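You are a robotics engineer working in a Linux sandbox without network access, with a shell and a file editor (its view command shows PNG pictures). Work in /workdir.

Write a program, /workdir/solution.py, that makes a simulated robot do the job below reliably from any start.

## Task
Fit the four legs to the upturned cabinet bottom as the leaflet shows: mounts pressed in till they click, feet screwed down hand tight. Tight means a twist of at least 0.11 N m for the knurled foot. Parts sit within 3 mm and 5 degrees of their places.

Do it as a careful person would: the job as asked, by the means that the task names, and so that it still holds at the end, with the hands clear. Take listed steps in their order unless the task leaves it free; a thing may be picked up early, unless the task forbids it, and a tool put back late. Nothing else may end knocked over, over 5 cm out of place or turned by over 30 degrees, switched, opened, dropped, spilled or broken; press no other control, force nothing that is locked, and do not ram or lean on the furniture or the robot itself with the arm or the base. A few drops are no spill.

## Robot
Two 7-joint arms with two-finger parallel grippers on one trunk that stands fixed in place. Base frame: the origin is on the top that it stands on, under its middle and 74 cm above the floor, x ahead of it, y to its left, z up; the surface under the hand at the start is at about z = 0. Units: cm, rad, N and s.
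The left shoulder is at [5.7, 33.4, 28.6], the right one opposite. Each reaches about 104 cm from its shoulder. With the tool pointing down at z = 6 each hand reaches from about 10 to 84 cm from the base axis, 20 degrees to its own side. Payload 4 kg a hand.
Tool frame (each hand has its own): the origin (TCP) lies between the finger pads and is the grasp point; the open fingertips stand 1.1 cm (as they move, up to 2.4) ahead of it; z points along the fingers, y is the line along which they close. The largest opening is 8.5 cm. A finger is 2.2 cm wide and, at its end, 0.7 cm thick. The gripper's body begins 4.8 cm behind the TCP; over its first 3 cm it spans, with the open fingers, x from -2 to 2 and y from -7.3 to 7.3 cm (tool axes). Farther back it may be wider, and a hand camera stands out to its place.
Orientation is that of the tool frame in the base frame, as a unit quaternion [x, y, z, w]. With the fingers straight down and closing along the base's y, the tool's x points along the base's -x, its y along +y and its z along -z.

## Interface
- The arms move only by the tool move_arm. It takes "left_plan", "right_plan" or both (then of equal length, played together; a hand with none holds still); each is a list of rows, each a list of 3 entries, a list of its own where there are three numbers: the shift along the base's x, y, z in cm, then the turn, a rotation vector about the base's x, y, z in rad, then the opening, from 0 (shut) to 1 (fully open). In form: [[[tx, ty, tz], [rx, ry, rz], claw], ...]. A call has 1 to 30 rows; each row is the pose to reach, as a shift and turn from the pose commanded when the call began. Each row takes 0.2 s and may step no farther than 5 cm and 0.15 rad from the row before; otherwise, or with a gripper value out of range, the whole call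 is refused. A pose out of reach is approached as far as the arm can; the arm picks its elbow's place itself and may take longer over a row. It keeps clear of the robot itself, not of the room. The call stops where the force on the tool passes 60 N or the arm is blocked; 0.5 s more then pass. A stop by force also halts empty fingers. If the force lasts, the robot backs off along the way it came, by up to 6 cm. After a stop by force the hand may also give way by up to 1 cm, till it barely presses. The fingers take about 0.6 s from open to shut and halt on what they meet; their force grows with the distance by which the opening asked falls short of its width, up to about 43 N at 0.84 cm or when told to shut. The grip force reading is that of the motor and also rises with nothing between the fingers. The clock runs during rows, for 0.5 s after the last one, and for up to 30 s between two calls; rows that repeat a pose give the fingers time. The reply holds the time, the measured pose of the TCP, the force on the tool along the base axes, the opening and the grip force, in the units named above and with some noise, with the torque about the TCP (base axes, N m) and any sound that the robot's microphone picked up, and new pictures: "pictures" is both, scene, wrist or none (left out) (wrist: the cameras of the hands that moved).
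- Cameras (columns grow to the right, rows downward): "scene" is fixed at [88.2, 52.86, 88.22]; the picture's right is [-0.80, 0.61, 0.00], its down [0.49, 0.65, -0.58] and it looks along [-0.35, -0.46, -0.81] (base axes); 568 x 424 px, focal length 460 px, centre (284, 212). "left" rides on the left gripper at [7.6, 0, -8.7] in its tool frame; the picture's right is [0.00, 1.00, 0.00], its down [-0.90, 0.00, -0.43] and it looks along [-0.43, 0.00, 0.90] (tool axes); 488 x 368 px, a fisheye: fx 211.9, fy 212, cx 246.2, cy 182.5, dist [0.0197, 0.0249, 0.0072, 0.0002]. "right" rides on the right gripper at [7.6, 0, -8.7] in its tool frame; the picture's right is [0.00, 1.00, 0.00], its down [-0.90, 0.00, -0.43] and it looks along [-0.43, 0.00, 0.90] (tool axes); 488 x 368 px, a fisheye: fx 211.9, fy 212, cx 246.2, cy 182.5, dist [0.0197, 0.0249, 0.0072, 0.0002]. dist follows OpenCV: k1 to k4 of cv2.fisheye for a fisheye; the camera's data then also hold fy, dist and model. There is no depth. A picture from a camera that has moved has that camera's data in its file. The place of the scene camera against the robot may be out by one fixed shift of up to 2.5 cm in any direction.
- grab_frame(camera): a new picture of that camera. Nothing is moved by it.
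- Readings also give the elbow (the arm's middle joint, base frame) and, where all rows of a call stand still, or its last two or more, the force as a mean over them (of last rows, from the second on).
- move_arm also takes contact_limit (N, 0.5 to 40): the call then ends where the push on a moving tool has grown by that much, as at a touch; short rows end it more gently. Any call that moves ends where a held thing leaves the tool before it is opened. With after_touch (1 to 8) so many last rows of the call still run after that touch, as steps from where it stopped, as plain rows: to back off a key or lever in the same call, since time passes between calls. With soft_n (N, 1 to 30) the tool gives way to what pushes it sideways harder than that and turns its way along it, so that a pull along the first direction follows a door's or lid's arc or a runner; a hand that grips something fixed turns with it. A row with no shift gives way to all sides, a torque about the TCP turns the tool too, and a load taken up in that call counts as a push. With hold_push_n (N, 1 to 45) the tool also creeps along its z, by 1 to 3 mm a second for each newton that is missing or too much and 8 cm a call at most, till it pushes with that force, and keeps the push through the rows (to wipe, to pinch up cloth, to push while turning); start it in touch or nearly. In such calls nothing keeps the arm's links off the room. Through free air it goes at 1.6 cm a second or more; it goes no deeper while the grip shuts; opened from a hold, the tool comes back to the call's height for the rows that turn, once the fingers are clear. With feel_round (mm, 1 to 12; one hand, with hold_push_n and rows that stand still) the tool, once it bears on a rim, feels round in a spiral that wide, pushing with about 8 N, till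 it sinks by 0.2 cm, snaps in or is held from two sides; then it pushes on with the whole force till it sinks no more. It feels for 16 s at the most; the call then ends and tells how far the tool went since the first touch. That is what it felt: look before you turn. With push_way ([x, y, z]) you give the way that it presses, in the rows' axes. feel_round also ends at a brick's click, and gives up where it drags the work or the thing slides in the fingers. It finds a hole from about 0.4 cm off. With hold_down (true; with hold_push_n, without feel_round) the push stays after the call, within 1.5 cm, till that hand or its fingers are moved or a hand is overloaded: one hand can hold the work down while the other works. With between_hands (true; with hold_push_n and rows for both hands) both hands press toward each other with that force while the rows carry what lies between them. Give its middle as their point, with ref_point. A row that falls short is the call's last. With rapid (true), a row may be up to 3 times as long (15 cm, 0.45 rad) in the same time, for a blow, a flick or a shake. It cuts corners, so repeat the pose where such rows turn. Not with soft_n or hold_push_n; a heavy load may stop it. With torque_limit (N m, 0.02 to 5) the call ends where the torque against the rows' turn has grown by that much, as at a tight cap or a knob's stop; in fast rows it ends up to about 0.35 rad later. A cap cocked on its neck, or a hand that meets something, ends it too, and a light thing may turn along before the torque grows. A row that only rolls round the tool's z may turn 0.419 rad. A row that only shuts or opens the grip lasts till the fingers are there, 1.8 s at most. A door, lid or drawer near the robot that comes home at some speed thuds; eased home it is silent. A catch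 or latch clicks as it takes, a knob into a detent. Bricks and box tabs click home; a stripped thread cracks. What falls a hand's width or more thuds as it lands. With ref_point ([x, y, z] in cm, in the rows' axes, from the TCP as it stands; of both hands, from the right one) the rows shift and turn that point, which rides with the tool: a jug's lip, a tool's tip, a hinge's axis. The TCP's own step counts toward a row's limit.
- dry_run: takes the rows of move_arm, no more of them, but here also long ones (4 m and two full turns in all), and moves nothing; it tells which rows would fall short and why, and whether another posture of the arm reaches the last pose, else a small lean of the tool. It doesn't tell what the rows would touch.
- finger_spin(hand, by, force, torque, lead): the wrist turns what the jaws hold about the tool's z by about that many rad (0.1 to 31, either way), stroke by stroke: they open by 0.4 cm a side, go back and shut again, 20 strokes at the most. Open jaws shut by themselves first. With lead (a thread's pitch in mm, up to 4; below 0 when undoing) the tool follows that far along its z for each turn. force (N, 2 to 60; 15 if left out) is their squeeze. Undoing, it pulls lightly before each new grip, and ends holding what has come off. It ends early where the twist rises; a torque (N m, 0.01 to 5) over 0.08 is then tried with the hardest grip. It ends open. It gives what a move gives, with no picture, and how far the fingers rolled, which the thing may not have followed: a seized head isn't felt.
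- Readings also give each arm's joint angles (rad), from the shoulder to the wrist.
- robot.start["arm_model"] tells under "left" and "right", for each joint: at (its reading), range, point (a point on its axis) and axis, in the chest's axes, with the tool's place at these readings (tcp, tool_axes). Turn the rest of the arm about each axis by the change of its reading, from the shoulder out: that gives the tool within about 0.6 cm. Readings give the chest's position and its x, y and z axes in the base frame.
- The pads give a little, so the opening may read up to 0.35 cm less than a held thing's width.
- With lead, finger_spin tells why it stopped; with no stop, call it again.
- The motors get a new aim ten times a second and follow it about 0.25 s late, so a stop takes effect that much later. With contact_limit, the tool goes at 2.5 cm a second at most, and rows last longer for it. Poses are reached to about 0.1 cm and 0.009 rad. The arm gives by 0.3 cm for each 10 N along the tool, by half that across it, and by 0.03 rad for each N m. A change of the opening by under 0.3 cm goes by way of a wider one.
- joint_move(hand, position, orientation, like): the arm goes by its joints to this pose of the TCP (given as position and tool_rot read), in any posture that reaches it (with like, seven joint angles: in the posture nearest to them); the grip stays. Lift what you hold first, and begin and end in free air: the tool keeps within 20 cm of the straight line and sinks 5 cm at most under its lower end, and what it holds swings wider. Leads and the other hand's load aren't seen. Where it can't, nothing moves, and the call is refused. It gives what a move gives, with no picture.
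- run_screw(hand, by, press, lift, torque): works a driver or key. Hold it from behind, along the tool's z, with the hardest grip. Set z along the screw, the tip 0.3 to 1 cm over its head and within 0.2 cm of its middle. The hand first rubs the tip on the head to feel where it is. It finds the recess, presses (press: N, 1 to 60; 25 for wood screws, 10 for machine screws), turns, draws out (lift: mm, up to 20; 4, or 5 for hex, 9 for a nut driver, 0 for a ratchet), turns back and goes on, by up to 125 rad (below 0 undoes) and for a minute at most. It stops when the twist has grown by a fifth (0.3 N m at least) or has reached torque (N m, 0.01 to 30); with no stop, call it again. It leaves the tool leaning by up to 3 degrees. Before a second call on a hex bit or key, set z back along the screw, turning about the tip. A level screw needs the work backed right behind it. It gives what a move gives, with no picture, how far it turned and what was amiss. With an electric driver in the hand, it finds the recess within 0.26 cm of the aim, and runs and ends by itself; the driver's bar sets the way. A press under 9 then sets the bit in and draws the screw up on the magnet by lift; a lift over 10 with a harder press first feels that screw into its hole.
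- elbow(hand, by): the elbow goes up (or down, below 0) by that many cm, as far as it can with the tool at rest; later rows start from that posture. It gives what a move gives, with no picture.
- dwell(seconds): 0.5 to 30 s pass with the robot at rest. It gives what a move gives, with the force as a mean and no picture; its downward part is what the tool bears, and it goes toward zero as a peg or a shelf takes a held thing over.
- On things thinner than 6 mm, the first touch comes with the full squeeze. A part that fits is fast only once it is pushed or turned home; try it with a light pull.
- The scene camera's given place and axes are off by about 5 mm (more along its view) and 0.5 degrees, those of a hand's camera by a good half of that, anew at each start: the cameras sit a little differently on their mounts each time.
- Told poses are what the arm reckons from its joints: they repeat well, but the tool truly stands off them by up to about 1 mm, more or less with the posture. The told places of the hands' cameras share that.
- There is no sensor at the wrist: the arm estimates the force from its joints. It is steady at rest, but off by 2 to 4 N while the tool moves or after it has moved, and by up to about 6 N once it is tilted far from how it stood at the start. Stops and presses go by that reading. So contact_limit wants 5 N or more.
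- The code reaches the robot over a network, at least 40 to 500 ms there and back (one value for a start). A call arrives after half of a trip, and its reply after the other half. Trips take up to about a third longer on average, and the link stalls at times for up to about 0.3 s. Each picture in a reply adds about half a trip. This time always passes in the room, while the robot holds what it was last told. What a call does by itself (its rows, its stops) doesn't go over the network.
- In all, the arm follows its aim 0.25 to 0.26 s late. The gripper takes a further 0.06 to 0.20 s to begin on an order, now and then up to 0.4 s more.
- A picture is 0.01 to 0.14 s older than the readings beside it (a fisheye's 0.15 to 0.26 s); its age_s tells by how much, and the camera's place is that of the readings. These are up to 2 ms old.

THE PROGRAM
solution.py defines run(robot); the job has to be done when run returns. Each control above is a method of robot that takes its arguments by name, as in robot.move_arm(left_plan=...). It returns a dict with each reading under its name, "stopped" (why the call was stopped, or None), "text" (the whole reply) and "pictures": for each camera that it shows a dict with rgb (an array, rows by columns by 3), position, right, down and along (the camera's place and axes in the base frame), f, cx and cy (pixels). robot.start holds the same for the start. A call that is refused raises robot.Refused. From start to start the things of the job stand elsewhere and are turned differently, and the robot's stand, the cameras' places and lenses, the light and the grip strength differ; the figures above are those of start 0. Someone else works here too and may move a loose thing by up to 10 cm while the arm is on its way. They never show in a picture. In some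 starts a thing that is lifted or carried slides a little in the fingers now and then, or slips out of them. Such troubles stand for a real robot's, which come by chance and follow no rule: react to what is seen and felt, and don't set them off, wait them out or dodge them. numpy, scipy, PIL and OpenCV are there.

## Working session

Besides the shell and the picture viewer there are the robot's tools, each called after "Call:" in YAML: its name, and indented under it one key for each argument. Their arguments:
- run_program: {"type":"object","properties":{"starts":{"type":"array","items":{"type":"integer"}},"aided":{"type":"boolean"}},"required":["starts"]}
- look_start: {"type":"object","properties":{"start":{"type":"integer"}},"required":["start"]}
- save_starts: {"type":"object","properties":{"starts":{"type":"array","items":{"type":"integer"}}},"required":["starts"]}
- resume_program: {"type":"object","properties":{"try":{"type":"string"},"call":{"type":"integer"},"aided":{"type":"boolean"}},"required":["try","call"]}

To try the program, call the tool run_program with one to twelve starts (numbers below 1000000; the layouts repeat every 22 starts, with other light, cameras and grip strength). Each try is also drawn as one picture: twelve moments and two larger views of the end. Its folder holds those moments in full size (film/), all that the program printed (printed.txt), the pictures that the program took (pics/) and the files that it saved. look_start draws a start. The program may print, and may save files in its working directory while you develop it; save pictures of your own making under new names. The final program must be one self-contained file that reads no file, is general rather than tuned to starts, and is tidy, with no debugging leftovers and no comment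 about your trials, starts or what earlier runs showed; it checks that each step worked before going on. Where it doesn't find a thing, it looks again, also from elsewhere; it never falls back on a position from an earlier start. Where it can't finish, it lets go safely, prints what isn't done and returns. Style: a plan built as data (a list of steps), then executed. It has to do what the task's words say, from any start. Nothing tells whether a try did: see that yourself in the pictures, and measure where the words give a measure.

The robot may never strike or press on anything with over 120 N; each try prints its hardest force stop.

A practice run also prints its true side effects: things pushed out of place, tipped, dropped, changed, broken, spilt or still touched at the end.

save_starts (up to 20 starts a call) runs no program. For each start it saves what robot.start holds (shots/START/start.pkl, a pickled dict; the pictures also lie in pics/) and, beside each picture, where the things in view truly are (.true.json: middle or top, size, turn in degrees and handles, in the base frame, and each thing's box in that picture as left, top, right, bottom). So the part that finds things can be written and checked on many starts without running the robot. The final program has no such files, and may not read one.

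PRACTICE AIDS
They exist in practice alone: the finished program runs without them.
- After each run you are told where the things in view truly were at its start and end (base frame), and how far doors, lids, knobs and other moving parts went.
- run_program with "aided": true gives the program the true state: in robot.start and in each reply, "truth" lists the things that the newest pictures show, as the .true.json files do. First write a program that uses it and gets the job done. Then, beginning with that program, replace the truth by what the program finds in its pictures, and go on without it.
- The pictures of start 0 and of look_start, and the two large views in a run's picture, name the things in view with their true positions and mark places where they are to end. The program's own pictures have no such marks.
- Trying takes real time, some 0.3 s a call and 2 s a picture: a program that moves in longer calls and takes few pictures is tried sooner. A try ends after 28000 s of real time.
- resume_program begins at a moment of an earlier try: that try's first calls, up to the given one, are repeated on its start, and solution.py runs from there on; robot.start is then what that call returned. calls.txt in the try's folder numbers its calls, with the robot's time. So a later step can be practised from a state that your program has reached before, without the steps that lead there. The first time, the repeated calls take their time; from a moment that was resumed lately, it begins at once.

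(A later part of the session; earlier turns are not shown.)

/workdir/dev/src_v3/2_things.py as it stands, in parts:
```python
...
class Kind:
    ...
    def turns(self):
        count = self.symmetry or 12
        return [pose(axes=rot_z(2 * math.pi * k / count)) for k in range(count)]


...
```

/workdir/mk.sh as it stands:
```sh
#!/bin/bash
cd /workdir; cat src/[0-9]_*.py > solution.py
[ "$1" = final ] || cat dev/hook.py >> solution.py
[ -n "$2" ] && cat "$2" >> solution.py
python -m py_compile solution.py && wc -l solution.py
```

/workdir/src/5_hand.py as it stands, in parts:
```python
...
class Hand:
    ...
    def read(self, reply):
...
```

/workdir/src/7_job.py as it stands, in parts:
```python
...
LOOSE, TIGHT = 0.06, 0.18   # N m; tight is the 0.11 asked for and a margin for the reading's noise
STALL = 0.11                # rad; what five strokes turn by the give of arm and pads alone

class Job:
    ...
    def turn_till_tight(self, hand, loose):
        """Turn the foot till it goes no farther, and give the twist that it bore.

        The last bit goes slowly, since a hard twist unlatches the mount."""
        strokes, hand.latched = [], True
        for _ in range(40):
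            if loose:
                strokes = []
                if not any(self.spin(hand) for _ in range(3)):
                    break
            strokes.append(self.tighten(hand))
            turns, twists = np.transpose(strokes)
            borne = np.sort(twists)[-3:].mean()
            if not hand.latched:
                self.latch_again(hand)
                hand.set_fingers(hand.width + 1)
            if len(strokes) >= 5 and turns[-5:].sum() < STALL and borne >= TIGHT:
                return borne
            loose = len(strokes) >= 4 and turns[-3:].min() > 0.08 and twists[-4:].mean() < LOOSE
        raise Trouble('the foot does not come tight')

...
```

Call:
resume_program:
  try: "runs/020_start6"
  call: 283
  aided: true

```text
start 6: the program ran to its end; ended at 712 s after 89 calls; force stops 0; side effects: none; picture: runs/023_start6/film.png
truly, at the start (base frame, cm): cabinet leg middle [69.4, 39.5, 5.2], turned -18.0 degrees; cabinet leg middle [69.0, 28.5, 5.2], turned 70.0 degrees; cabinet leg middle [39.5, 44.7, 5.2], turned -132.0 degrees; cabinet leg middle [52.9, 42.8, 5.2], turned 76.0 degrees; leg mount middle [71.5, -21.0, 2.4], turned 69.0 degrees; leg mount middle [68.0, -36.5, 2.8], turned 57.0 degrees; leg mount middle [56.4, -22.3, 3.1], turned 85.0 degrees; leg mount middle [50.9, -31.5, 3.1], turned 180.0 degrees; knurled foot middle [32.2, -26.1, 2.0], turned -99.0 degrees; knurled foot middle [37.5, -37.8, 2.9], turned 177.0 degrees; knurled foot middle [48.4, 30.8, 3.0], turned -161.0 degrees; knurled foot middle [34.9, 28.8, 1.9], turned -176.0 degrees; cabinet bottom panel middle [53.0, 3.0, 1.8], turned 90.0 degrees; leg job board middle [53.5, 3.0, 1.9], turned 90.0 degrees; leg leaflet middle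 [20.8, 1.3, 13.3], turned 85.0 degrees
truly, at the end (base frame, cm): cabinet leg middle [62.3, 14.2, 7.5], turned -90.0 degrees; cabinet leg middle [62.2, -8.2, 7.5], turned 87.0 degrees; cabinet leg middle [43.8, 14.2, 7.5], turned -180.0 degrees; cabinet leg middle [43.8, -8.2, 7.5], turned 0.0 degrees; leg mount middle [62.2, 14.2, 3.5], turned 90.0 degrees; leg mount middle [43.8, 14.2, 3.5], turned 90.0 degrees; leg mount middle [62.2, -8.2, 3.5], turned 89.0 degrees; leg mount middle [43.8, -8.2, 3.5], turned 90.0 degrees; knurled foot middle [62.2, -8.2, 11.1], turned -72.0 degrees; knurled foot middle [37.5, -37.8, 2.9], turned 177.0 degrees; knurled foot middle [48.4, 30.8, 3.0], turned -161.0 degrees; knurled foot middle [34.9, 28.8, 1.9], turned -176.0 degrees; cabinet bottom panel middle [53.0, 3.0, 1.8], turned 90.0 degrees; leg job board middle [53.5, 3.0, 1.9], turned 90.0 degrees; leg leaflet middle [20.8, 1.3, 13.3], turned 85.0 degrees
open [(-59.0, [62.2, -8.2, 11.2], 0), (90.0, [62.2, -8.2, 7.5], 0), (90.0, [62.2, -8.2, 3.5], 0)]
[0.05 0.13] True
[0.056 0.1  ] True
[0.028 0.09 ] True
[0.013 0.19 ] True
[0.034 0.25 ] True
[0.01 0.14] True
[0.008 0.01 ] True
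0.19333333333333333 [(-66.0, [62.2, -8.2, 11.1], 0), (87.0, [62.2, -8.2, 7.5], 0), (90.0, [62.2, -8.2, 3.5], 0)]
popped 0.52 [(-74.0, [62.2, -8.2, 11.1], 0), (85.0, [62.2, -8.2, 7.5], 0), (89.0, [62.2, -8.2, 3.5], 0)]
released [(-72.0, [62.2, -8.2, 11.1], 0), (87.0, [62.2, -8.2, 7.5], 0), (89.0, [62.2, -8.2, 3.5], 0)]
latched True [-3.3, -0.6, 7.8] [(-72.0, [62.2, -8.2, 11.1], 0), (87.0, [62.2, -8.2, 7.4], 0), (89.0, [62.2, -8.2, 3.5], 0)]
[0.014 0.05 ] True
[0.017 0.1  ] True
[0.018 0.12 ] True
[0.008 0.17 ] True
[0.02 0.18] True
[0.013 0.14 ] True
[0.011 0.14 ] True
[0.018 0.11 ] True
[0.013 0.08 ] True
[0.023 0.23 ] True
0.19333333333333333 [(-72.0, [62.2, -8.2, 11.1], 0), (87.0, [62.2, -8.2, 7.5], 0), (89.0, [62.2, -8.2, 3.5], 0)]
```

```bash
cd /workdir; python - <<'E'
p='src/7_job.py'; s=open(p).read()
s=s.replace("len(strokes) >= 5 and turns[-5:].sum() < STALL","len(strokes) >= 6 and turns[-6:].mean() < STALL")
s=s.replace("STALL = 0.11                # rad; what five strokes turn by the give of arm and pads alone","STALL = 0.02                # rad; what a stroke turns by the give of arm and pads alone")
open(p,'w').write(s)
E
./mk.sh
```

```text
1577 solution.py
```

Call:
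run_program:
  starts: [22,225,227,228,229,230,232,233,234,237,239,240]
  aided: true

```text
start 22: the program ran to its end; ended at 2046 s after 768 calls; force stops 0; side effects: none; picture: runs/024_start22/film.png
truly, at the start (base frame, cm): cabinet leg middle [37.4, 31.0, 5.2], turned 36.0 degrees; cabinet leg middle [63.3, 30.7, 5.2], turned 87.0 degrees; cabinet leg middle [68.6, 23.7, 5.2], turned 92.0 degrees; cabinet leg middle [47.0, 46.4, 5.2], turned 87.0 degrees; leg mount middle [71.0, -23.2, 2.0], turned -90.0 degrees; leg mount middle [69.9, -33.5, 2.9], turned 85.0 degrees; leg mount middle [54.1, -27.4, 2.8], turned -12.0 degrees; leg mount middle [51.4, -37.9, 2.9], turned 0.0 degrees; knurled foot middle [40.5, -22.0, 3.1], turned 90.0 degrees; knurled foot middle [33.9, -26.8, 2.0], turned 0.0 degrees; knurled foot middle [51.0, 38.9, 2.9], turned -39.0 degrees; knurled foot middle [36.7, 41.5, 2.9], turned -62.0 degrees; cabinet bottom panel middle [53.0, 3.0, 1.8], turned 90.0 degrees; leg job board middle [53.5, 3.0, 1.9], turned 90.0 degrees; leg leaflet middle [20.5, 4.2, 13.3], turned 89.0 degrees
truly, at the end (base frame, cm): cabinet leg middle [43.8, -8.2, 7.5], turned -3.0 degrees; cabinet leg middle [62.2, 14.2, 7.5], turned 87.0 degrees; cabinet leg middle [62.2, -8.2, 7.5], turned 178.0 degrees; cabinet leg middle [43.8, 14.2, 7.5], turned -3.0 degrees; leg mount middle [62.2, -8.2, 3.5], turned -90.0 degrees; leg mount middle [43.8, 14.2, 3.5], turned 89.0 degrees; leg mount middle [62.2, 14.2, 3.5], turned -90.0 degrees; leg mount middle [43.8, -8.2, 3.5], turned -90.0 degrees; knurled foot middle [62.2, -8.2, 11.1], turned 54.0 degrees; knurled foot middle [43.8, -8.2, 11.1], turned 43.0 degrees; knurled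 foot middle [43.8, 14.2, 11.1], turned -136.0 degrees; knurled foot middle [62.2, 14.2, 11.1], turned -105.0 degrees; crew t-shirt middle [41.9, -56.7, 4.6], its own corners (two of the hem, then the upper outer ends) [[28.6, -57.1, 0.6], [42.7, -55.2, 0.5], [32.4, -66.9, 0.8], [33.9, -51.2, 0.5]], the middle of its top edge [55.2, -59.9, 1.3], 14% lying open; washing tray middle [28.0, -58.5, 2.5], turned 90.0 degrees; crew t-shirt middle [14.1, -60.3, 4.6], its own corners (two of the hem, then the upper outer ends) [[27.3, -60.0, 0.6], [13.3, -61.8, 0.5], [23.6, -50.1, 0.8], [22.1, -65.9, 0.5]], the middle of its top edge [0.8, -57.1, 1.3], 14% lying open
press in mount 4: the mount slipped out of the right hand
Foot 1 is down and bore a twist of 0.24 N m.
screw on foot 2: the foot is no longer where it was
Foot 2 is down and bore a twist of 0.24 N m.
Foot 3 is down and bore a twist of 0.19 N m.
Foot 4 is down and bore a twist of 0.27 N m.
All four legs are fitted.

start 225: the program ran to its end; ended at 3129 s after 1187 calls; force stops 0; side effects: lg foot1 on the floor; picture: runs/024_start225/film.png
truly, at the start (base frame, cm): cabinet leg middle [52.9, 30.7, 5.2], turned 73.0 degrees; cabinet leg middle [31.4, 24.9, 4.3], turned 166.0 degrees; cabinet leg middle [72.1, 29.4, 4.3], turned -9.0 degrees; cabinet leg middle [69.1, 23.0, 5.2], turned -8.0 degrees; leg mount middle [71.9, -12.2, 2.0], turned 88.0 degrees; leg mount middle [68.8, -43.4, 2.7], turned 145.0 degrees; leg mount middle [50.9, -32.0, 3.1], turned 180.0 degrees; leg mount middle [49.4, -48.8, 2.9], turned 9.0 degrees; knurled foot middle [31.7, -46.1, 2.0], turned -53.0 degrees; knurled foot middle [30.9, -33.1, 2.0], turned -145.0 degrees; knurled foot middle [41.6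, 23.9, 3.0], turned -129.0 degrees; knurled foot middle [55.8, 21.9, 2.9], turned -113.0 degrees; leg leaflet middle [23.7, -4.7, 13.3], turned 89.0 degrees; cabinet bottom panel middle [53.0, -7.0, 1.8], turned 90.0 degrees; leg job board middle [53.5, -7.0, 1.9], turned 90.0 degrees
truly, at the end (base frame, cm): cabinet leg middle [43.9, 4.3, 7.5], turned 90.0 degrees; cabinet leg middle [43.8, -18.2, 7.5], turned 90.0 degrees; cabinet leg middle [62.2, 4.2, 7.5], turned -4.0 degrees; cabinet leg middle [62.2, -18.2, 7.5], turned -3.0 degrees; leg mount middle [62.2, -18.2, 3.5], turned 90.0 degrees; leg mount middle [43.8, 4.2, 3.5], turned 90.0 degrees; leg mount middle [62.2, 4.2, 3.5], turned 89.0 degrees; leg mount middle [43.8, -18.2, 3.5], turned -90.0 degrees; knurled foot middle [31.7, -46.1, 2.0], turned -53.0 degrees; knurled foot middle [62.2, 4.2, 11.1], turned 133.0 degrees; knurled foot middle [62.2, -18.2, 11.1], turned -32.0 degrees; crew t-shirt middle [41.9, -66.7, 4.6], its own corners (two of the hem, then the upper outer ends) [[28.6, -67.1, 0.6], [42.7, -65.2, 0.5], [32.4, -76.9, 0.8], [33.9, -61.2, 0.5]], the middle of its top edge [55.2, -69.9, 1.3], 14% lying open; washing tray middle [28.0, -68.5, 2.5], turned 90.0 degrees; crew t-shirt middle [14.1, -70.3, 4.6], its own corners (two of the hem, then the upper outer ends) [[27.3, -70.0, 0.6], [13.3, -71.8, 0.5], [23.6, -60.1, 0.8], [22.1, -75.9, 0.5]], the middle of its top edge [0.8, -67.1, 1.3], 14% lying open
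screw on foot 1: the foot slipped out of the right hand
screw on foot 1: the foot is no longer where it was
screw on foot 1: the fingers missed the foot
Foot 1 is down and bore a twist of 0.25 N m.
Foot 2 is down and bore a twist of 0.38 N m.
screw on foot 3: the fingers missed the foot
screw on foot 3: the fingers missed the foot
screw on foot 3: the foot is no longer where it was
screw on foot 3: the foot is no longer where it was
screw on foot 3: the fingers missed the foot
screw on foot 3: the fingers missed the foot
screw on foot 3: the fingers missed the foot
Not done: screw on foot 3; screw on foot 4; take the hands away

start 227: the program ran to its end; ended at 1762 s after 634 calls; force stops 0; side effects: none; picture: runs/024_start227/film.png
truly, at the start (base frame, cm): cabinet leg middle [58.4, 45.2, 5.2], turned 85.0 degrees; cabinet leg middle [64.4, 31.7, 5.2], turned -96.0 degrees; cabinet leg middle [73.5, 19.3, 4.3], turned 173.0 degrees; cabinet leg middle [39.7, 44.7, 5.2], turned -37.0 degrees; leg mount middle [65.9, -23.4, 3.1], turned 13.0 degrees; leg mount middle [67.9, -36.0, 2.9], turned 26.0 degrees; leg mount middle [49.7, -25.1, 2.8], turned -178.0 degrees; leg mount middle [50.9, -31.5, 3.1], turned 180.0 degrees; knurled foot middle [35.2, -23.3, 2.0], turned -74.0 degrees; knurled foot middle [38.6, -36.8, 2.9], turned -153.0 degrees; knurled foot middle [37.2, 30.9, 2.9], turned -51.0 degrees; knurled foot middle [68.7, 44.4, 2.9], turned 86.0 degrees; leg leaflet middle [23.9, 3.6, 13.3], turned 92.0 degrees; cabinet bottom panel middle [53.0, 3.0, 1.8], turned 90.0 degrees; leg job board middle [53.5, 3.0, 1.9], turned 90.0 degrees
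truly, at the end (base frame, cm): cabinet leg middle [43.8, 14.2, 7.5], turned -2.0 degrees; cabinet leg middle [62.2, 14.2, 7.5], turned -93.0 degrees; cabinet leg middle [62.2, -8.2, 7.5], turned 177.0 degrees; cabinet leg middle [43.8, -8.2, 7.5], turned -93.0 degrees; leg mount middle [62.2, -8.2, 3.5], turned -90.0 degrees; leg mount middle [43.8, 14.2, 3.5], turned 90.0 degrees; leg mount middle [62.2, 14.2, 3.5], turned -90.0 degrees; leg mount middle [43.8, -8.2, 3.5], turned 90.0 degrees; knurled foot middle [62.2, -8.2, 11.1], turned -18.0 degrees; knurled foot middle [43.8, -8.2, 11.1], turned -155.0 degrees; knurled foot middle [62.2, 14.2, 11.1], turned -83.0 degrees; knurled foot middle [43.8, 14.2, 11.1], turned 50.0 degrees; crew t-shirt middle [41.9, -56.7, 4.6], its own corners (two of the hem, then the upper outer ends) [[28.6, -57.1, 0.6], [42.7, -55.2, 0.5], [32.4, -66.9, 0.8], [33.9, -51.2, 0.5]], the middle of its top edge [55.2, -59.9, 1.3], 14% lying open; washing tray middle [28.0, -58.5, 2.5], turned 90.0 degrees; crew t-shirt middle [14.1, -60.3, 4.6], its own corners (two of the hem, then the upper outer ends) [[27.3, -60.0, 0.6], [13.3, -61.8, 0.5], [23.6, -50.1, 0.8], [22.1, -65.9, 0.5]], the middle of its top edge [0.8, -57.1, 1.3], 14% lying open
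Foot 1 is down and bore a twist of 0.22 N m.
Foot 2 is down and bore a twist of 0.21 N m.
Foot 3 is down and bore a twist of 0.26 N m.
Foot 4 is down and bore a twist of 0.22 N m.
All four legs are fitted.

start 228: the program ran to its end; ended at 1452 s after 581 calls; force stops 0; side effects: none; picture: runs/024_start228/film.png
truly, at the start (base frame, cm): cabinet leg middle [50.4, 26.3, 5.2], turned -75.0 degrees; cabinet leg middle [70.2, 21.4, 5.2], turned 9.0 degrees; cabinet leg middle [73.9, 36.0, 4.3], turned -13.0 degrees; cabinet leg middle [51.4, 39.2, 5.2], turned -92.0 degrees; leg mount middle [65.8, -23.3, 3.1], turned 31.0 degrees; leg mount middle [62.7, -31.5, 3.1], turned 180.0 degrees; leg mount middle [52.8, -39.3, 2.9], turned 0.0 degrees; leg mount middle [33.8, -33.0, 1.9], turned -66.0 degrees; knurled foot middle [44.5, -29.3, 3.0], turned 94.0 degrees; knurled foot middle [32.9, -23.5, 2.0], turned -175.0 degrees; knurled foot middle [72.1, 7.3, 2.0], turned 75.0 degrees; knurled foot middle [62.0, 40.2, 2.9], turned -33.0 degrees; cabinet bottom panel middle [53.0, 3.0, 1.8], turned 90.0 degrees; leg job board middle [53.5, 3.0, 1.9], turned 90.0 degrees; leg leaflet middle [23.9, 2.8, 13.3], turned 89.0 degrees
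truly, at the end (base frame, cm): cabinet leg middle [62.2, 14.2, 7.5], turned -93.0 degrees; cabinet leg middle [62.2, -8.2, 7.5], turned -3.0 degrees; cabinet leg middle [43.8, 14.2, 7.5], turned -93.0 degrees; cabinet leg middle [43.8, -8.2, 7.5], turned 178.0 degrees; leg mount middle [62.2, -8.2, 3.5], turned 90.0 degrees; leg mount middle [62.2, 14.2, 3.5], turned 90.0 degrees; leg mount middle [43.8, 14.2, 3.5], turned -90.0 degrees; leg mount middle [43.8, -8.2, 3.5], turned -90.0 degrees; knurled foot middle [43.8, 14.2, 11.1], turned 137.0 degrees; knurled foot middle [43.8, -8.2, 11.1], turned -111.0 degrees; knurled foot middle [62.2, -8.2, 11.1], turned 59.0 degrees; knurled foot middle [62.2, 14.2, 11.1], turned -55.0 degrees; crew t-shirt middle [41.9, -56.7, 4.6], its own corners (two of the hem, then the upper outer ends) [[28.6, -57.1, 0.6], [42.7, -55.2, 0.5], [32.4, -66.9, 0.8], [33.9, -51.2, 0.5]], the middle of its top edge [55.2, -59.9, 1.3], 14% lying open; washing tray middle [28.0, -58.5, 2.5], turned 90.0 degrees; crew t-shirt middle [14.1, -60.3, 4.6], its own corners (two of the hem, then the upper outer ends) [[27.3, -60.0, 0.6], [13.3, -61.8, 0.5], [23.6, -50.1, 0.8], [22.1, -65.9, 0.5]], the middle of its top edge [0.8, -57.1, 1.3], 14% lying open
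Foot 1 is down and bore a twist of 0.27 N m.
Foot 2 is down and bore a twist of 0.21 N m.
Foot 3 is down and bore a twist of 0.25 N m.
Foot 4 is down and bore a twist of 0.25 N m.
All four legs are fitted.

start 229: the program ran to its end; ended at 608 s after 323 calls; force stops 0; side effects: none; picture: runs/024_start229/film.png
truly, at the start (base frame, cm): cabinet leg middle [47.2, 37.6, 5.2], turned 169.0 degrees; cabinet leg middle [61.1, 27.9, 5.2], turned -90.0 degrees; cabinet leg middle [70.3, 38.4, 5.2], turned 39.0 degrees; cabinet leg middle [61.4, 38.9, 5.2], turned -71.0 degrees; leg mount middle [65.1, -25.3, 3.0], turned -30.0 degrees; leg mount middle [67.0, -44.6, 2.9], turned -32.0 degrees; leg mount middle [71.9, -9.2, 2.0], turned -89.0 degrees; leg mount middle [50.9, -36.5, 3.1], turned 180.0 degrees; knurled foot middle [46.6, -43.9, 2.9], turned 12.0 degrees; knurled foot middle [33.4, -34.5, 2.0], turned 130.0 degrees; knurled foot middle [33.8, 23.5, 2.0], turned -94.0 degrees; knurled foot middle [37.0, 34.2, 2.9], turned -21.0 degrees; leg leaflet middle [21.0, -6.3, 13.3], turned 96.0 degrees; cabinet bottom panel middle [53.0, -2.0, 1.8], turned 90.0 degrees; leg job board middle [53.5, -2.0, 1.9], turned 90.0 degrees
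truly, at the end (base frame, cm): cabinet leg middle [43.8, -13.2, 7.5], turned 90.0 degrees; cabinet leg middle [49.0, 8.5, 4.6], turned 149.0 degrees; cabinet leg middle [43.8, 9.2, 7.5], turned 1.0 degrees; cabinet leg middle [62.2, 9.2, 7.5], turned -90.0 degrees; leg mount middle [62.1, 9.2, 3.5], turned -90.0 degrees; leg mount middle [43.7, 9.2, 3.5], turned -90.0 degrees; leg mount middle [62.2, -13.2, 3.5], turned -90.0 degrees; leg mount middle [43.8, -13.2, 3.5], turned 90.0 degrees; knurled foot middle [51.8, 13.0, 5.2], turned 171.0 degrees; knurled foot middle [33.4, -34.5, 2.0], turned 130.0 degrees; knurled foot middle [33.8, 23.5, 2.0], turned -94.0 degrees; knurled foot middle [37.0, 34.2, 2.9], turned -21.0 degrees; crew t-shirt middle [41.9, -61.7, 4.6], its own corners (two of the hem, then the upper outer ends) [[28.6, -62.1, 0.6], [42.7, -60.2, 0.5], [32.4, -71.9, 0.8], [33.9, -56.2, 0.5]], the middle of its top edge [55.2, -64.9, 1.3], 14% lying open; washing tray middle [28.0, -63.5, 2.5], turned 90.0 degrees; crew t-shirt middle [14.1, -65.3, 4.6], its own corners (two of the hem, then the upper outer ends) [[27.4, -64.9, 0.6], [13.3, -66.8, 0.5], [23.6, -55.1, 0.8], [22.1, -70.8, 0.5]], the middle of its top edge [0.8, -62.1, 1.3], 14% lying open
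screw on foot 1: the leg is not where it was
screw on foot 1: the right arm fell short
screw on foot 1: the right arm fell short
screw on foot 1: the right arm fell short
screw on foot 1: the right arm fell short
screw on foot 1: the right arm fell short
screw on foot 1: the right arm fell short
let go: the right arm fell short
Not done: screw on foot 1; screw on foot 2; screw on foot 3; screw on foot 4; take the hands away

start 230: the program ran to its end; ended at 1617 s after 591 calls; force stops 0; side effects: none; picture: runs/024_start230/film.png
truly, at the start (base frame, cm): cabinet leg middle [63.3, 30.8, 5.2], turned -98.0 degrees; cabinet leg middle [68.9, 34.0, 5.2], turned -145.0 degrees; cabinet leg middle [56.6, 31.7, 5.2], turned 93.0 degrees; cabinet leg middle [44.2, 45.5, 5.2], turned 106.0 degrees; leg mount middle [71.9, -15.7, 2.0], turned 95.0 degrees; leg mount middle [69.8, -27.5, 2.9], turned 80.0 degrees; leg mount middle [52.3, -18.3, 2.8], turned -174.0 degrees; leg mount middle [45.4, -36.5, 2.9], turned 21.0 degrees; knurled foot middle [34.2, -30.0, 2.0], turned 91.0 degrees; knurled foot middle [61.1, -35.7, 2.9], turned 93.0 degrees; knurled foot middle [60.2, 40.4, 2.9], turned -151.0 degrees; knurled foot middle [46.0, 32.0, 2.9], turned 3.0 degrees; leg leaflet middle [21.0, -2.6, 13.3], turned 87.0 degrees; cabinet bottom panel middle [53.0, 3.0, 1.8], turned 90.0 degrees; leg job board middle [53.5, 3.0, 1.9], turned 90.0 degrees
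truly, at the end (base frame, cm): cabinet leg middle [62.2, -8.2, 7.5], turned 177.0 degrees; cabinet leg middle [43.8, -8.2, 7.5], turned 178.0 degrees; cabinet leg middle [62.2, 14.2, 7.5], turned 87.0 degrees; cabinet leg middle [43.8, 14.2, 7.5], turned 87.0 degrees; leg mount middle [62.2, -8.2, 3.5], turned 90.0 degrees; leg mount middle [43.8, 14.2, 3.5], turned 90.0 degrees; leg mount middle [62.2, 14.2, 3.5], turned 90.0 degrees; leg mount middle [43.8, -8.2, 3.5], turned 90.0 degrees; knurled foot middle [43.8, -8.2, 11.1], turned 145.0 degrees; knurled foot middle [62.2, -8.2, 11.1], turned 118.0 degrees; knurled foot middle [43.8, 14.2, 11.1], turned 169.0 degrees; knurled foot middle [62.2, 14.2, 11.1], turned 60.0 degrees; crew t-shirt middle [41.9, -56.7, 4.6], its own corners (two of the hem, then the upper outer ends) [[28.6, -57.1, 0.6], [42.7, -55.2, 0.5], [32.4, -66.9, 0.8], [33.9, -51.2, 0.5]], the middle of its top edge [55.2, -59.9, 1.3], 14% lying open; washing tray middle [28.0, -58.5, 2.5], turned 90.0 degrees; crew t-shirt middle [14.1, -60.3, 4.6], its own corners (two of the hem, then the upper outer ends) [[27.3, -60.0, 0.6], [13.3, -61.8, 0.5], [23.6, -50.1, 0.8], [22.1, -65.9, 0.5]], the middle of its top edge [0.8, -57.1, 1.3], 14% lying open
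Foot 1 is down and bore a twist of 0.23 N m.
Foot 2 is down and bore a twist of 0.24 N m.
Foot 3 is down and bore a twist of 0.23 N m.
Foot 4 is down and bore a twist of 0.23 N m.
All four legs are fitted.

start 232: the program ran to its end; ended at 2166 s after 853 calls; force stops 0; side effects: none; picture: runs/024_start232/film.png
truly, at the start (base frame, cm): cabinet leg middle [63.2, 31.8, 5.2], turned -51.0 degrees; cabinet leg middle [43.1, 35.7, 5.2], turned -20.0 degrees; cabinet leg middle [37.6, 30.6, 5.2], turned 103.0 degrees; cabinet leg middle [69.3, 16.4, 5.2], turned 99.0 degrees; leg mount middle [31.5, -37.6, 2.0], turned 96.0 degrees; leg mount middle [70.2, -44.4, 2.4], turned 53.0 degrees; leg mount middle [73.5, -33.2, 2.4], turned 84.0 degrees; leg mount middle [54.4, -32.0, 3.1], turned 106.0 degrees; knurled foot middle [45.7, -39.1, 2.9], turned -162.0 degrees; knurled foot middle [60.3, -45.7, 2.9], turned 16.0 degrees; knurled foot middle [35.0, 22.1, 2.0], turned 8.0 degrees; knurled foot middle [53.3, 31.2, 2.9], turned 90.0 degrees; cabinet bottom panel middle [53.0, -7.0, 1.8], turned 90.0 degrees; leg job board middle [53.5, -7.0, 1.9], turned 90.0 degrees; leg leaflet middle [22.2, -6.2, 13.3], turned 92.0 degrees
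truly, at the end (base frame, cm): cabinet leg middle [62.2, 4.2, 7.5], turned -93.0 degrees; cabinet leg middle [43.8, 4.2, 7.5], turned -93.0 degrees; cabinet leg middle [43.8, -18.2, 7.5], turned -3.0 degrees; cabinet leg middle [62.2, -18.2, 7.5], turned 87.0 degrees; leg mount middle [43.8, -18.2, 3.5], turned 90.0 degrees; leg mount middle [43.8, 4.2, 3.5], turned 90.0 degrees; leg mount middle [62.2, 4.2, 3.5], turned 90.0 degrees; leg mount middle [62.2, -18.2, 3.5], turned 90.0 degrees; knurled foot middle [62.2, -18.2, 11.1], turned -130.0 degrees; knurled foot middle [43.8, -18.2, 11.1], turned -28.0 degrees; knurled foot middle [43.8, 4.2, 11.1], turned -122.0 degrees; knurled foot middle [62.2, 4.2, 11.1], turned 57.0 degrees; crew t-shirt middle [41.9, -66.7, 4.6], its own corners (two of the hem, then the upper outer ends) [[28.6, -67.1, 0.6], [42.7, -65.2, 0.5], [32.4, -76.9, 0.8], [33.9, -61.2, 0.5]], the middle of its top edge [55.2, -69.9, 1.3], 14% lying open; washing tray middle [28.0, -68.5, 2.5], turned 90.0 degrees; crew t-shirt middle [14.1, -70.3, 4.6], its own corners (two of the hem, then the upper outer ends) [[27.3, -70.0, 0.6], [13.3, -71.8, 0.5], [23.6, -60.1, 0.8], [22.1, -75.9, 0.5]], the middle of its top edge [0.8, -67.1, 1.3], 14% lying open
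put in leg 1: the leg does not go in
Foot 1 is down and bore a twist of 0.27 N m.
Foot 2 is down and bore a twist of 0.18 N m.
Foot 3 is down and bore a twist of 0.28 N m.
screw on foot 4: the foot slipped out of the left hand
Foot 4 is down and bore a twist of 0.22 N m.
All four legs are fitted.

start 233: the program ran to its end; ended at 2776 s after 1209 calls; force stops 0; side effects: none; picture: runs/024_start233/film.png
truly, at the start (base frame, cm): cabinet leg middle [44.4, 39.3, 5.2], turned 59.0 degrees; cabinet leg middle [72.3, 4.6, 4.3], turned 105.0 degrees; cabinet leg middle [69.3, 28.2, 5.2], turned 52.0 degrees; cabinet leg middle [62.9, 39.7, 5.2], turned -118.0 degrees; leg mount middle [62.7, -27.0, 3.1], turned 180.0 degrees; leg mount middle [70.3, -39.2, 2.4], turned 23.0 degrees; leg mount middle [50.9, -27.0, 3.1], turned -180.0 degrees; leg mount middle [54.6, -34.8, 3.0], turned -24.0 degrees; knurled foot middle [43.3, -43.3, 2.9], turned -60.0 degrees; knurled foot middle [30.7, -37.2, 2.0], turned -66.0 degrees; knurled foot middle [50.4, 21.4, 2.9], turned 92.0 degrees; knurled foot middle [34.6, 33.3, 1.9], turned -132.0 degrees; cabinet bottom panel middle [53.0, -2.0, 1.8], turned 90.0 degrees; leg job board middle [53.5, -2.0, 1.9], turned 90.0 degrees; leg leaflet middle [21.3, -4.2, 13.3], turned 89.0 degrees
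truly, at the end (base frame, cm): cabinet leg middle [43.8, -13.2, 7.5], turned -3.0 degrees; cabinet leg middle [62.2, -13.2, 7.5], turned 87.0 degrees; cabinet leg middle [62.3, 9.2, 7.5], turned -4.0 degrees; cabinet leg middle [43.9, 9.2, 7.5], turned 176.0 degrees; leg mount middle [62.2, -13.2, 3.5], turned 90.0 degrees; leg mount middle [43.9, 9.2, 3.5], turned 89.0 degrees; leg mount middle [62.3, 9.2, 3.5], turned 89.0 degrees; leg mount middle [43.8, -13.2, 3.5], turned -90.0 degrees; knurled foot middle [62.2, -13.2, 11.1], turned 26.0 degrees; knurled foot middle [43.8, -13.2, 11.1], turned 0.0 degrees; knurled foot middle [62.3, 9.2, 11.1], turned 76.0 degrees; knurled foot middle [43.9, 9.2, 11.1], turned -159.0 degrees; crew t-shirt middle [41.9, -61.7, 4.6], its own corners (two of the hem, then the upper outer ends) [[28.6, -62.1, 0.6], [42.7, -60.2, 0.5], [32.4, -71.9, 0.8], [33.9, -56.2, 0.5]], the middle of its top edge [55.2, -64.9, 1.3], 14% lying open; washing tray middle [28.0, -63.5, 2.5], turned 90.0 degrees; crew t-shirt middle [14.1, -65.3, 4.6], its own corners (two of the hem, then the upper outer ends) [[27.4, -64.9, 0.6], [13.3, -66.8, 0.5], [23.6, -55.1, 0.8], [22.1, -70.8, 0.5]], the middle of its top edge [0.8, -62.1, 1.3], 14% lying open
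put in leg 1: the leg does not go in
Foot 1 is down and bore a twist of 0.27 N m.
Foot 2 is down and bore a twist of 0.40 N m.
Foot 3 is down and bore a twist of 0.22 N m.
screw on foot 4: the foot does not come tight
screw on foot 4: the foot does not come tight
Foot 4 is down and bore a twist of 0.30 N m.
All four legs are fitted.

start 234: the program ran to its end; ended at 1528 s after 624 calls; force stops 0; side effects: none; picture: runs/024_start234/film.png
truly, at the start (base frame, cm): cabinet leg middle [65.5, 23.5, 5.2], turned 110.0 degrees; cabinet leg middle [67.6, 35.3, 4.3], turned -77.0 degrees; cabinet leg middle [52.0, 26.2, 5.2], turned 7.0 degrees; cabinet leg middle [42.3, 40.4, 5.2], turned 25.0 degrees; leg mount middle [65.2, -27.7, 2.9], turned 87.0 degrees; leg mount middle [68.9, -38.1, 2.4], turned 92.0 degrees; leg mount middle [45.9, -27.0, 3.1], turned 180.0 degrees; leg mount middle [55.6, -42.2, 2.9], turned -60.0 degrees; knurled foot middle [35.5, -27.0, 3.1], turned 90.0 degrees; knurled foot middle [26.1, -27.7, 2.0], turned 94.0 degrees; knurled foot middle [45.1, 22.0, 2.9], turned 166.0 degrees; knurled foot middle [32.7, 24.5, 2.9], turned 148.0 degrees; cabinet bottom panel middle [48.0, -2.0, 1.8], turned 90.0 degrees; leg job board middle [48.5, -2.0, 1.9], turned 90.0 degrees; leg leaflet middle [20.2, -2.0, 13.3], turned 90.0 degrees
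truly, at the end (base frame, cm): cabinet leg middle [57.2, -13.2, 7.5], turned 88.0 degrees; cabinet leg middle [38.8, 9.2, 7.5], turned -92.0 degrees; cabinet leg middle [57.2, 9.2, 7.5], turned -3.0 degrees; cabinet leg middle [38.8, -13.2, 7.5], turned -2.0 degrees; leg mount middle [57.2, -13.2, 3.5], turned 90.0 degrees; leg mount middle [38.8, 9.2, 3.5], turned 90.0 degrees; leg mount middle [57.2, 9.2, 3.5], turned 90.0 degrees; leg mount middle [38.8, -13.2, 3.5], turned -90.0 degrees; knurled foot middle [57.2, -13.2, 11.1], turned 140.0 degrees; knurled foot middle [38.8, -13.2, 11.1], turned -154.0 degrees; knurled foot middle [57.2, 9.2, 11.1], turned 150.0 degrees; knurled foot middle [38.8, 9.2, 11.1], turned 109.0 degrees; crew t-shirt middle [36.9, -61.7, 4.6], its own corners (two of the hem, then the upper outer ends) [[23.6, -62.1, 0.6], [37.7, -60.2, 0.5], [27.4, -71.9, 0.8], [28.9, -56.2, 0.5]], the middle of its top edge [50.2, -64.9, 1.3], 14% lying open; washing tray middle [23.0, -63.5, 2.5], turned 90.0 degrees
Foot 1 is down and bore a twist of 0.28 N m.
Foot 2 is down and bore a twist of 0.29 N m.
Foot 3 is down and bore a twist of 0.25 N m.
Foot 4 is down and bore a twist of 0.21 N m.
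All four legs are fitted.

start 237: the program ran to its end; ended at 3032 s after 1593 calls; force stops 0; side effects: lg leg1 on the floor; picture: runs/024_start237/film.png
truly, at the start (base frame, cm): cabinet leg middle [29.5, 26.0, 4.3], turned -96.0 degrees; cabinet leg middle [64.3, 21.6, 5.2], turned -176.0 degrees; cabinet leg middle [48.5, 27.8, 5.2], turned 83.0 degrees; cabinet leg middle [45.3, 40.7, 5.2], turned -54.0 degrees; leg mount middle [46.8, -28.0, 3.1], turned 105.0 degrees; leg mount middle [67.3, -32.5, 2.0], turned 77.0 degrees; leg mount middle [58.1, -43.1, 2.9], turned -56.0 degrees; leg mount middle [45.9, -36.5, 3.1], turned 180.0 degrees; knurled foot middle [27.7, -28.8, 2.0], turned -71.0 degrees; knurled foot middle [35.9, -43.6, 2.9], turned -163.0 degrees; knurled foot middle [36.6, 20.9, 3.0], turned 86.0 degrees; knurled foot middle [57.4, 39.8, 2.9], turned 150.0 degrees; cabinet bottom panel middle [48.0, -2.0, 1.8], turned 90.0 degrees; leg job board middle [48.5, -2.0, 1.9], turned 90.0 degrees; leg leaflet middle [18.8, -0.1, 13.3], turned 88.0 degrees
truly, at the end (base frame, cm): cabinet leg middle [57.2, 9.2, 7.5], turned -179.0 degrees; cabinet leg middle [65.2, 94.6, -72.3], turned 102.0 degrees; cabinet leg middle [57.2, -13.2, 7.5], turned 90.0 degrees; cabinet leg middle [38.8, -13.2, 7.5], turned -89.0 degrees; leg mount middle [57.2, -13.2, 3.5], turned 90.0 degrees; leg mount middle [57.2, 9.2, 3.5], turned 90.0 degrees; leg mount middle [38.8, 9.2, 3.5], turned -89.0 degrees; leg mount middle [38.8, -13.2, 3.5], turned 90.0 degrees; knurled foot middle [27.7, -28.8, 2.0], turned -71.0 degrees; knurled foot middle [35.9, -43.6, 2.9], turned -163.0 degrees; knurled foot middle [36.6, 20.9, 3.0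], turned 85.0 degrees; knurled foot middle [57.4, 39.8, 2.9], turned 150.0 degrees; crew t-shirt middle [36.9, -61.7, 4.6], its own corners (two of the hem, then the upper outer ends) [[23.6, -62.1, 0.6], [37.7, -60.2, 0.5], [27.4, -71.9, 0.8], [28.9, -56.2, 0.5]], the middle of its top edge [50.2, -64.9, 1.3], 14% lying open; washing tray middle [23.0, -63.5, 2.5], turned 90.0 degrees
press in mount 1: the fingers missed the mount
put in leg 1: the leg slipped out of the left hand
put in leg 4: no loose leg is to be seen that a hand can take
put in leg 4: no loose leg is to be seen that a hand can take
put in leg 4: no loose leg is to be seen that a hand can take
put in leg 4: no loose leg is to be seen that a hand can take
put in leg 4: no loose leg is to be seen that a hand can take
put in leg 4: no loose leg is to be seen that a hand can take
put in leg 4: no loose leg is to be seen that a hand can take
Not done: put in leg 4; screw on foot 1; screw on foot 2; screw on foot 3; screw on foot 4; take the hands away

start 239: the program ran to its end; ended at 3373 s after 1618 calls; force stops 0; side effects: none; picture: runs/024_start239/film.png
truly, at the start (base frame, cm): cabinet leg middle [68.0, 43.3, 5.2], turned 15.0 degrees; cabinet leg middle [53.4, 42.0, 5.2], turned -85.0 degrees; cabinet leg middle [70.1, 34.4, 5.2], turned -132.0 degrees; cabinet leg middle [73.7, 19.0, 4.3], turned 141.0 degrees; leg mount middle [64.7, -40.2, 2.4], turned 142.0 degrees; leg mount middle [62.5, -27.0, 2.9], turned 165.0 degrees; leg mount middle [30.8, -32.8, 2.0], turned 134.0 degrees; leg mount middle [50.9, -31.5, 3.1], turned 180.0 degrees; knurled foot middle [67.2, -18.6, 2.9], turned 176.0 degrees; knurled foot middle [43.9, -22.3, 3.0], turned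 -126.0 degrees; knurled foot middle [45.2, 31.7, 2.9], turned 106.0 degrees; knurled foot middle [34.6, 29.9, 1.9], turned 74.0 degrees; cabinet bottom panel middle [53.0, 3.0, 1.8], turned 90.0 degrees; leg leaflet middle [21.0, -2.1, 13.3], turned 98.0 degrees; leg job board middle [53.5, 3.0, 1.9], turned 90.0 degrees
truly, at the end (base frame, cm): cabinet leg middle [43.8, 14.3, 7.5], turned 0.0 degrees; cabinet leg middle [43.8, -8.2, 7.5], turned 177.0 degrees; cabinet leg middle [62.2, 14.2, 7.5], turned 177.0 degrees; cabinet leg middle [62.2, -8.2, 7.5], turned 87.0 degrees; leg mount middle [43.8, 14.2, 3.5], turned 90.0 degrees; leg mount middle [62.2, -8.2, 3.5], turned 90.0 degrees; leg mount middle [43.8, -8.2, 3.5], turned 90.0 degrees; leg mount middle [62.2, 14.2, 3.5], turned 90.0 degrees; knurled foot middle [62.2, -8.2, 11.1], turned 137.0 degrees; knurled foot middle [43.8, -8.2, 11.1], turned -51.0 degrees; knurled foot middle [62.2, 14.2, 11.1], turned 154.0 degrees; knurled foot middle [50.5, 21.0, 3.7], turned 11.0 degrees; crew t-shirt middle [41.9, -56.7, 4.6], its own corners (two of the hem, then the upper outer ends) [[28.6, -57.1, 0.6], [42.7, -55.2, 0.5], [32.4, -66.9, 0.8], [33.9, -51.2, 0.5]], the middle of its top edge [55.2, -59.9, 1.3], 14% lying open; washing tray middle [28.0, -58.5, 2.5], turned 90.0 degrees; crew t-shirt middle [14.1, -60.3, 4.6], its own corners (two of the hem, then the upper outer ends) [[27.3, -60.0, 0.6], [13.3, -61.8, 0.5], [23.6, -50.1, 0.8], [22.1, -65.9, 0.5]], the middle of its top edge [0.8, -57.1, 1.3], 14% lying open
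Foot 1 is down and bore a twist of 0.24 N m.
Foot 2 is down and bore a twist of 0.18 N m.
Foot 3 is down and bore a twist of 0.22 N m.
screw on foot 4: the foot slipped out of the left hand
screw on foot 4: no loose foot is to be seen that a hand can take
screw on foot 4: no loose foot is to be seen that a hand can take
screw on foot 4: no loose foot is to be seen that a hand can take
screw on foot 4: no loose foot is to be seen that a hand can take
screw on foot 4: no loose foot is to be seen that a hand can take
screw on foot 4: no loose foot is to be seen that a hand can take
Not done: screw on foot 4; take the hands away

start 240: the program ran to its end; ended at 1767 s after 646 calls; force stops 0; side effects: none; picture: runs/024_start240/film.png
truly, at the start (base frame, cm): cabinet leg middle [60.4, 31.8, 5.2], turned 137.0 degrees; cabinet leg middle [58.0, 44.4, 5.2], turned -140.0 degrees; cabinet leg middle [70.2, 34.5, 5.2], turned 96.0 degrees; cabinet leg middle [68.7, 44.5, 5.2], turned -5.0 degrees; leg mount middle [71.1, -23.3, 2.4], turned -66.0 degrees; leg mount middle [62.7, -31.5, 3.1], turned -180.0 degrees; leg mount middle [53.5, -21.9, 3.1], turned 122.0 degrees; leg mount middle [50.9, -31.5, 3.1], turned -180.0 degrees; knurled foot middle [30.7, -24.6, 2.0], turned -118.0 degrees; knurled foot middle [32.8, -35.7, 2.0], turned -93.0 degrees; knurled foot middle [40.9, 45.5, 2.9], turned 167.0 degrees; knurled foot middle [41.6, 36.2, 3.0], turned -11.0 degrees; cabinet bottom panel middle [53.0, 3.0, 1.8], turned 90.0 degrees; leg job board middle [53.5, 3.0, 1.9], turned 90.0 degrees; leg leaflet middle [21.1, 3.4, 13.3], turned 97.0 degrees
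truly, at the end (base frame, cm): cabinet leg middle [62.2, -8.2, 7.5], turned 87.0 degrees; cabinet leg middle [43.8, -8.2, 7.5], turned 178.0 degrees; cabinet leg middle [62.2, 14.2, 7.5], turned 87.0 degrees; cabinet leg middle [43.8, 14.2, 7.5], turned -2.0 degrees; leg mount middle [62.2, 14.2, 3.5], turned -90.0 degrees; leg mount middle [43.8, 14.2, 3.5], turned 90.0 degrees; leg mount middle [62.2, -8.2, 3.5], turned 90.0 degrees; leg mount middle [43.8, -8.2, 3.5], turned 90.0 degrees; knurled foot middle [62.2, -8.2, 11.1], turned -119.0 degrees; knurled foot middle [43.8, -8.2, 11.1], turned -61.0 degrees; knurled foot middle [43.8, 14.2, 11.1], turned 126.0 degrees; knurled foot middle [62.2, 14.2, 11.1], turned -77.0 degrees; crew t-shirt middle [41.9, -56.7, 4.6], its own corners (two of the hem, then the upper outer ends) [[28.6, -57.1, 0.6], [42.7, -55.2, 0.5], [32.4, -66.9, 0.8], [33.9, -51.2, 0.5]], the middle of its top edge [55.2, -59.9, 1.3], 14% lying open; washing tray middle [28.0, -58.5, 2.5], turned 90.0 degrees; crew t-shirt middle [14.1, -60.3, 4.6], its own corners (two of the hem, then the upper outer ends) [[27.4, -59.9, 0.6], [13.3, -61.8, 0.5], [23.6, -50.1, 0.8], [22.1, -65.8, 0.5]], the middle of its top edge [0.8, -57.1, 1.3], 14% lying open
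Foot 1 is down and bore a twist of 0.19 N m.
Foot 2 is down and bore a twist of 0.26 N m.
Foot 3 is down and bore a twist of 0.24 N m.
Foot 4 is down and bore a twist of 0.30 N m.
All four legs are fitted.
```

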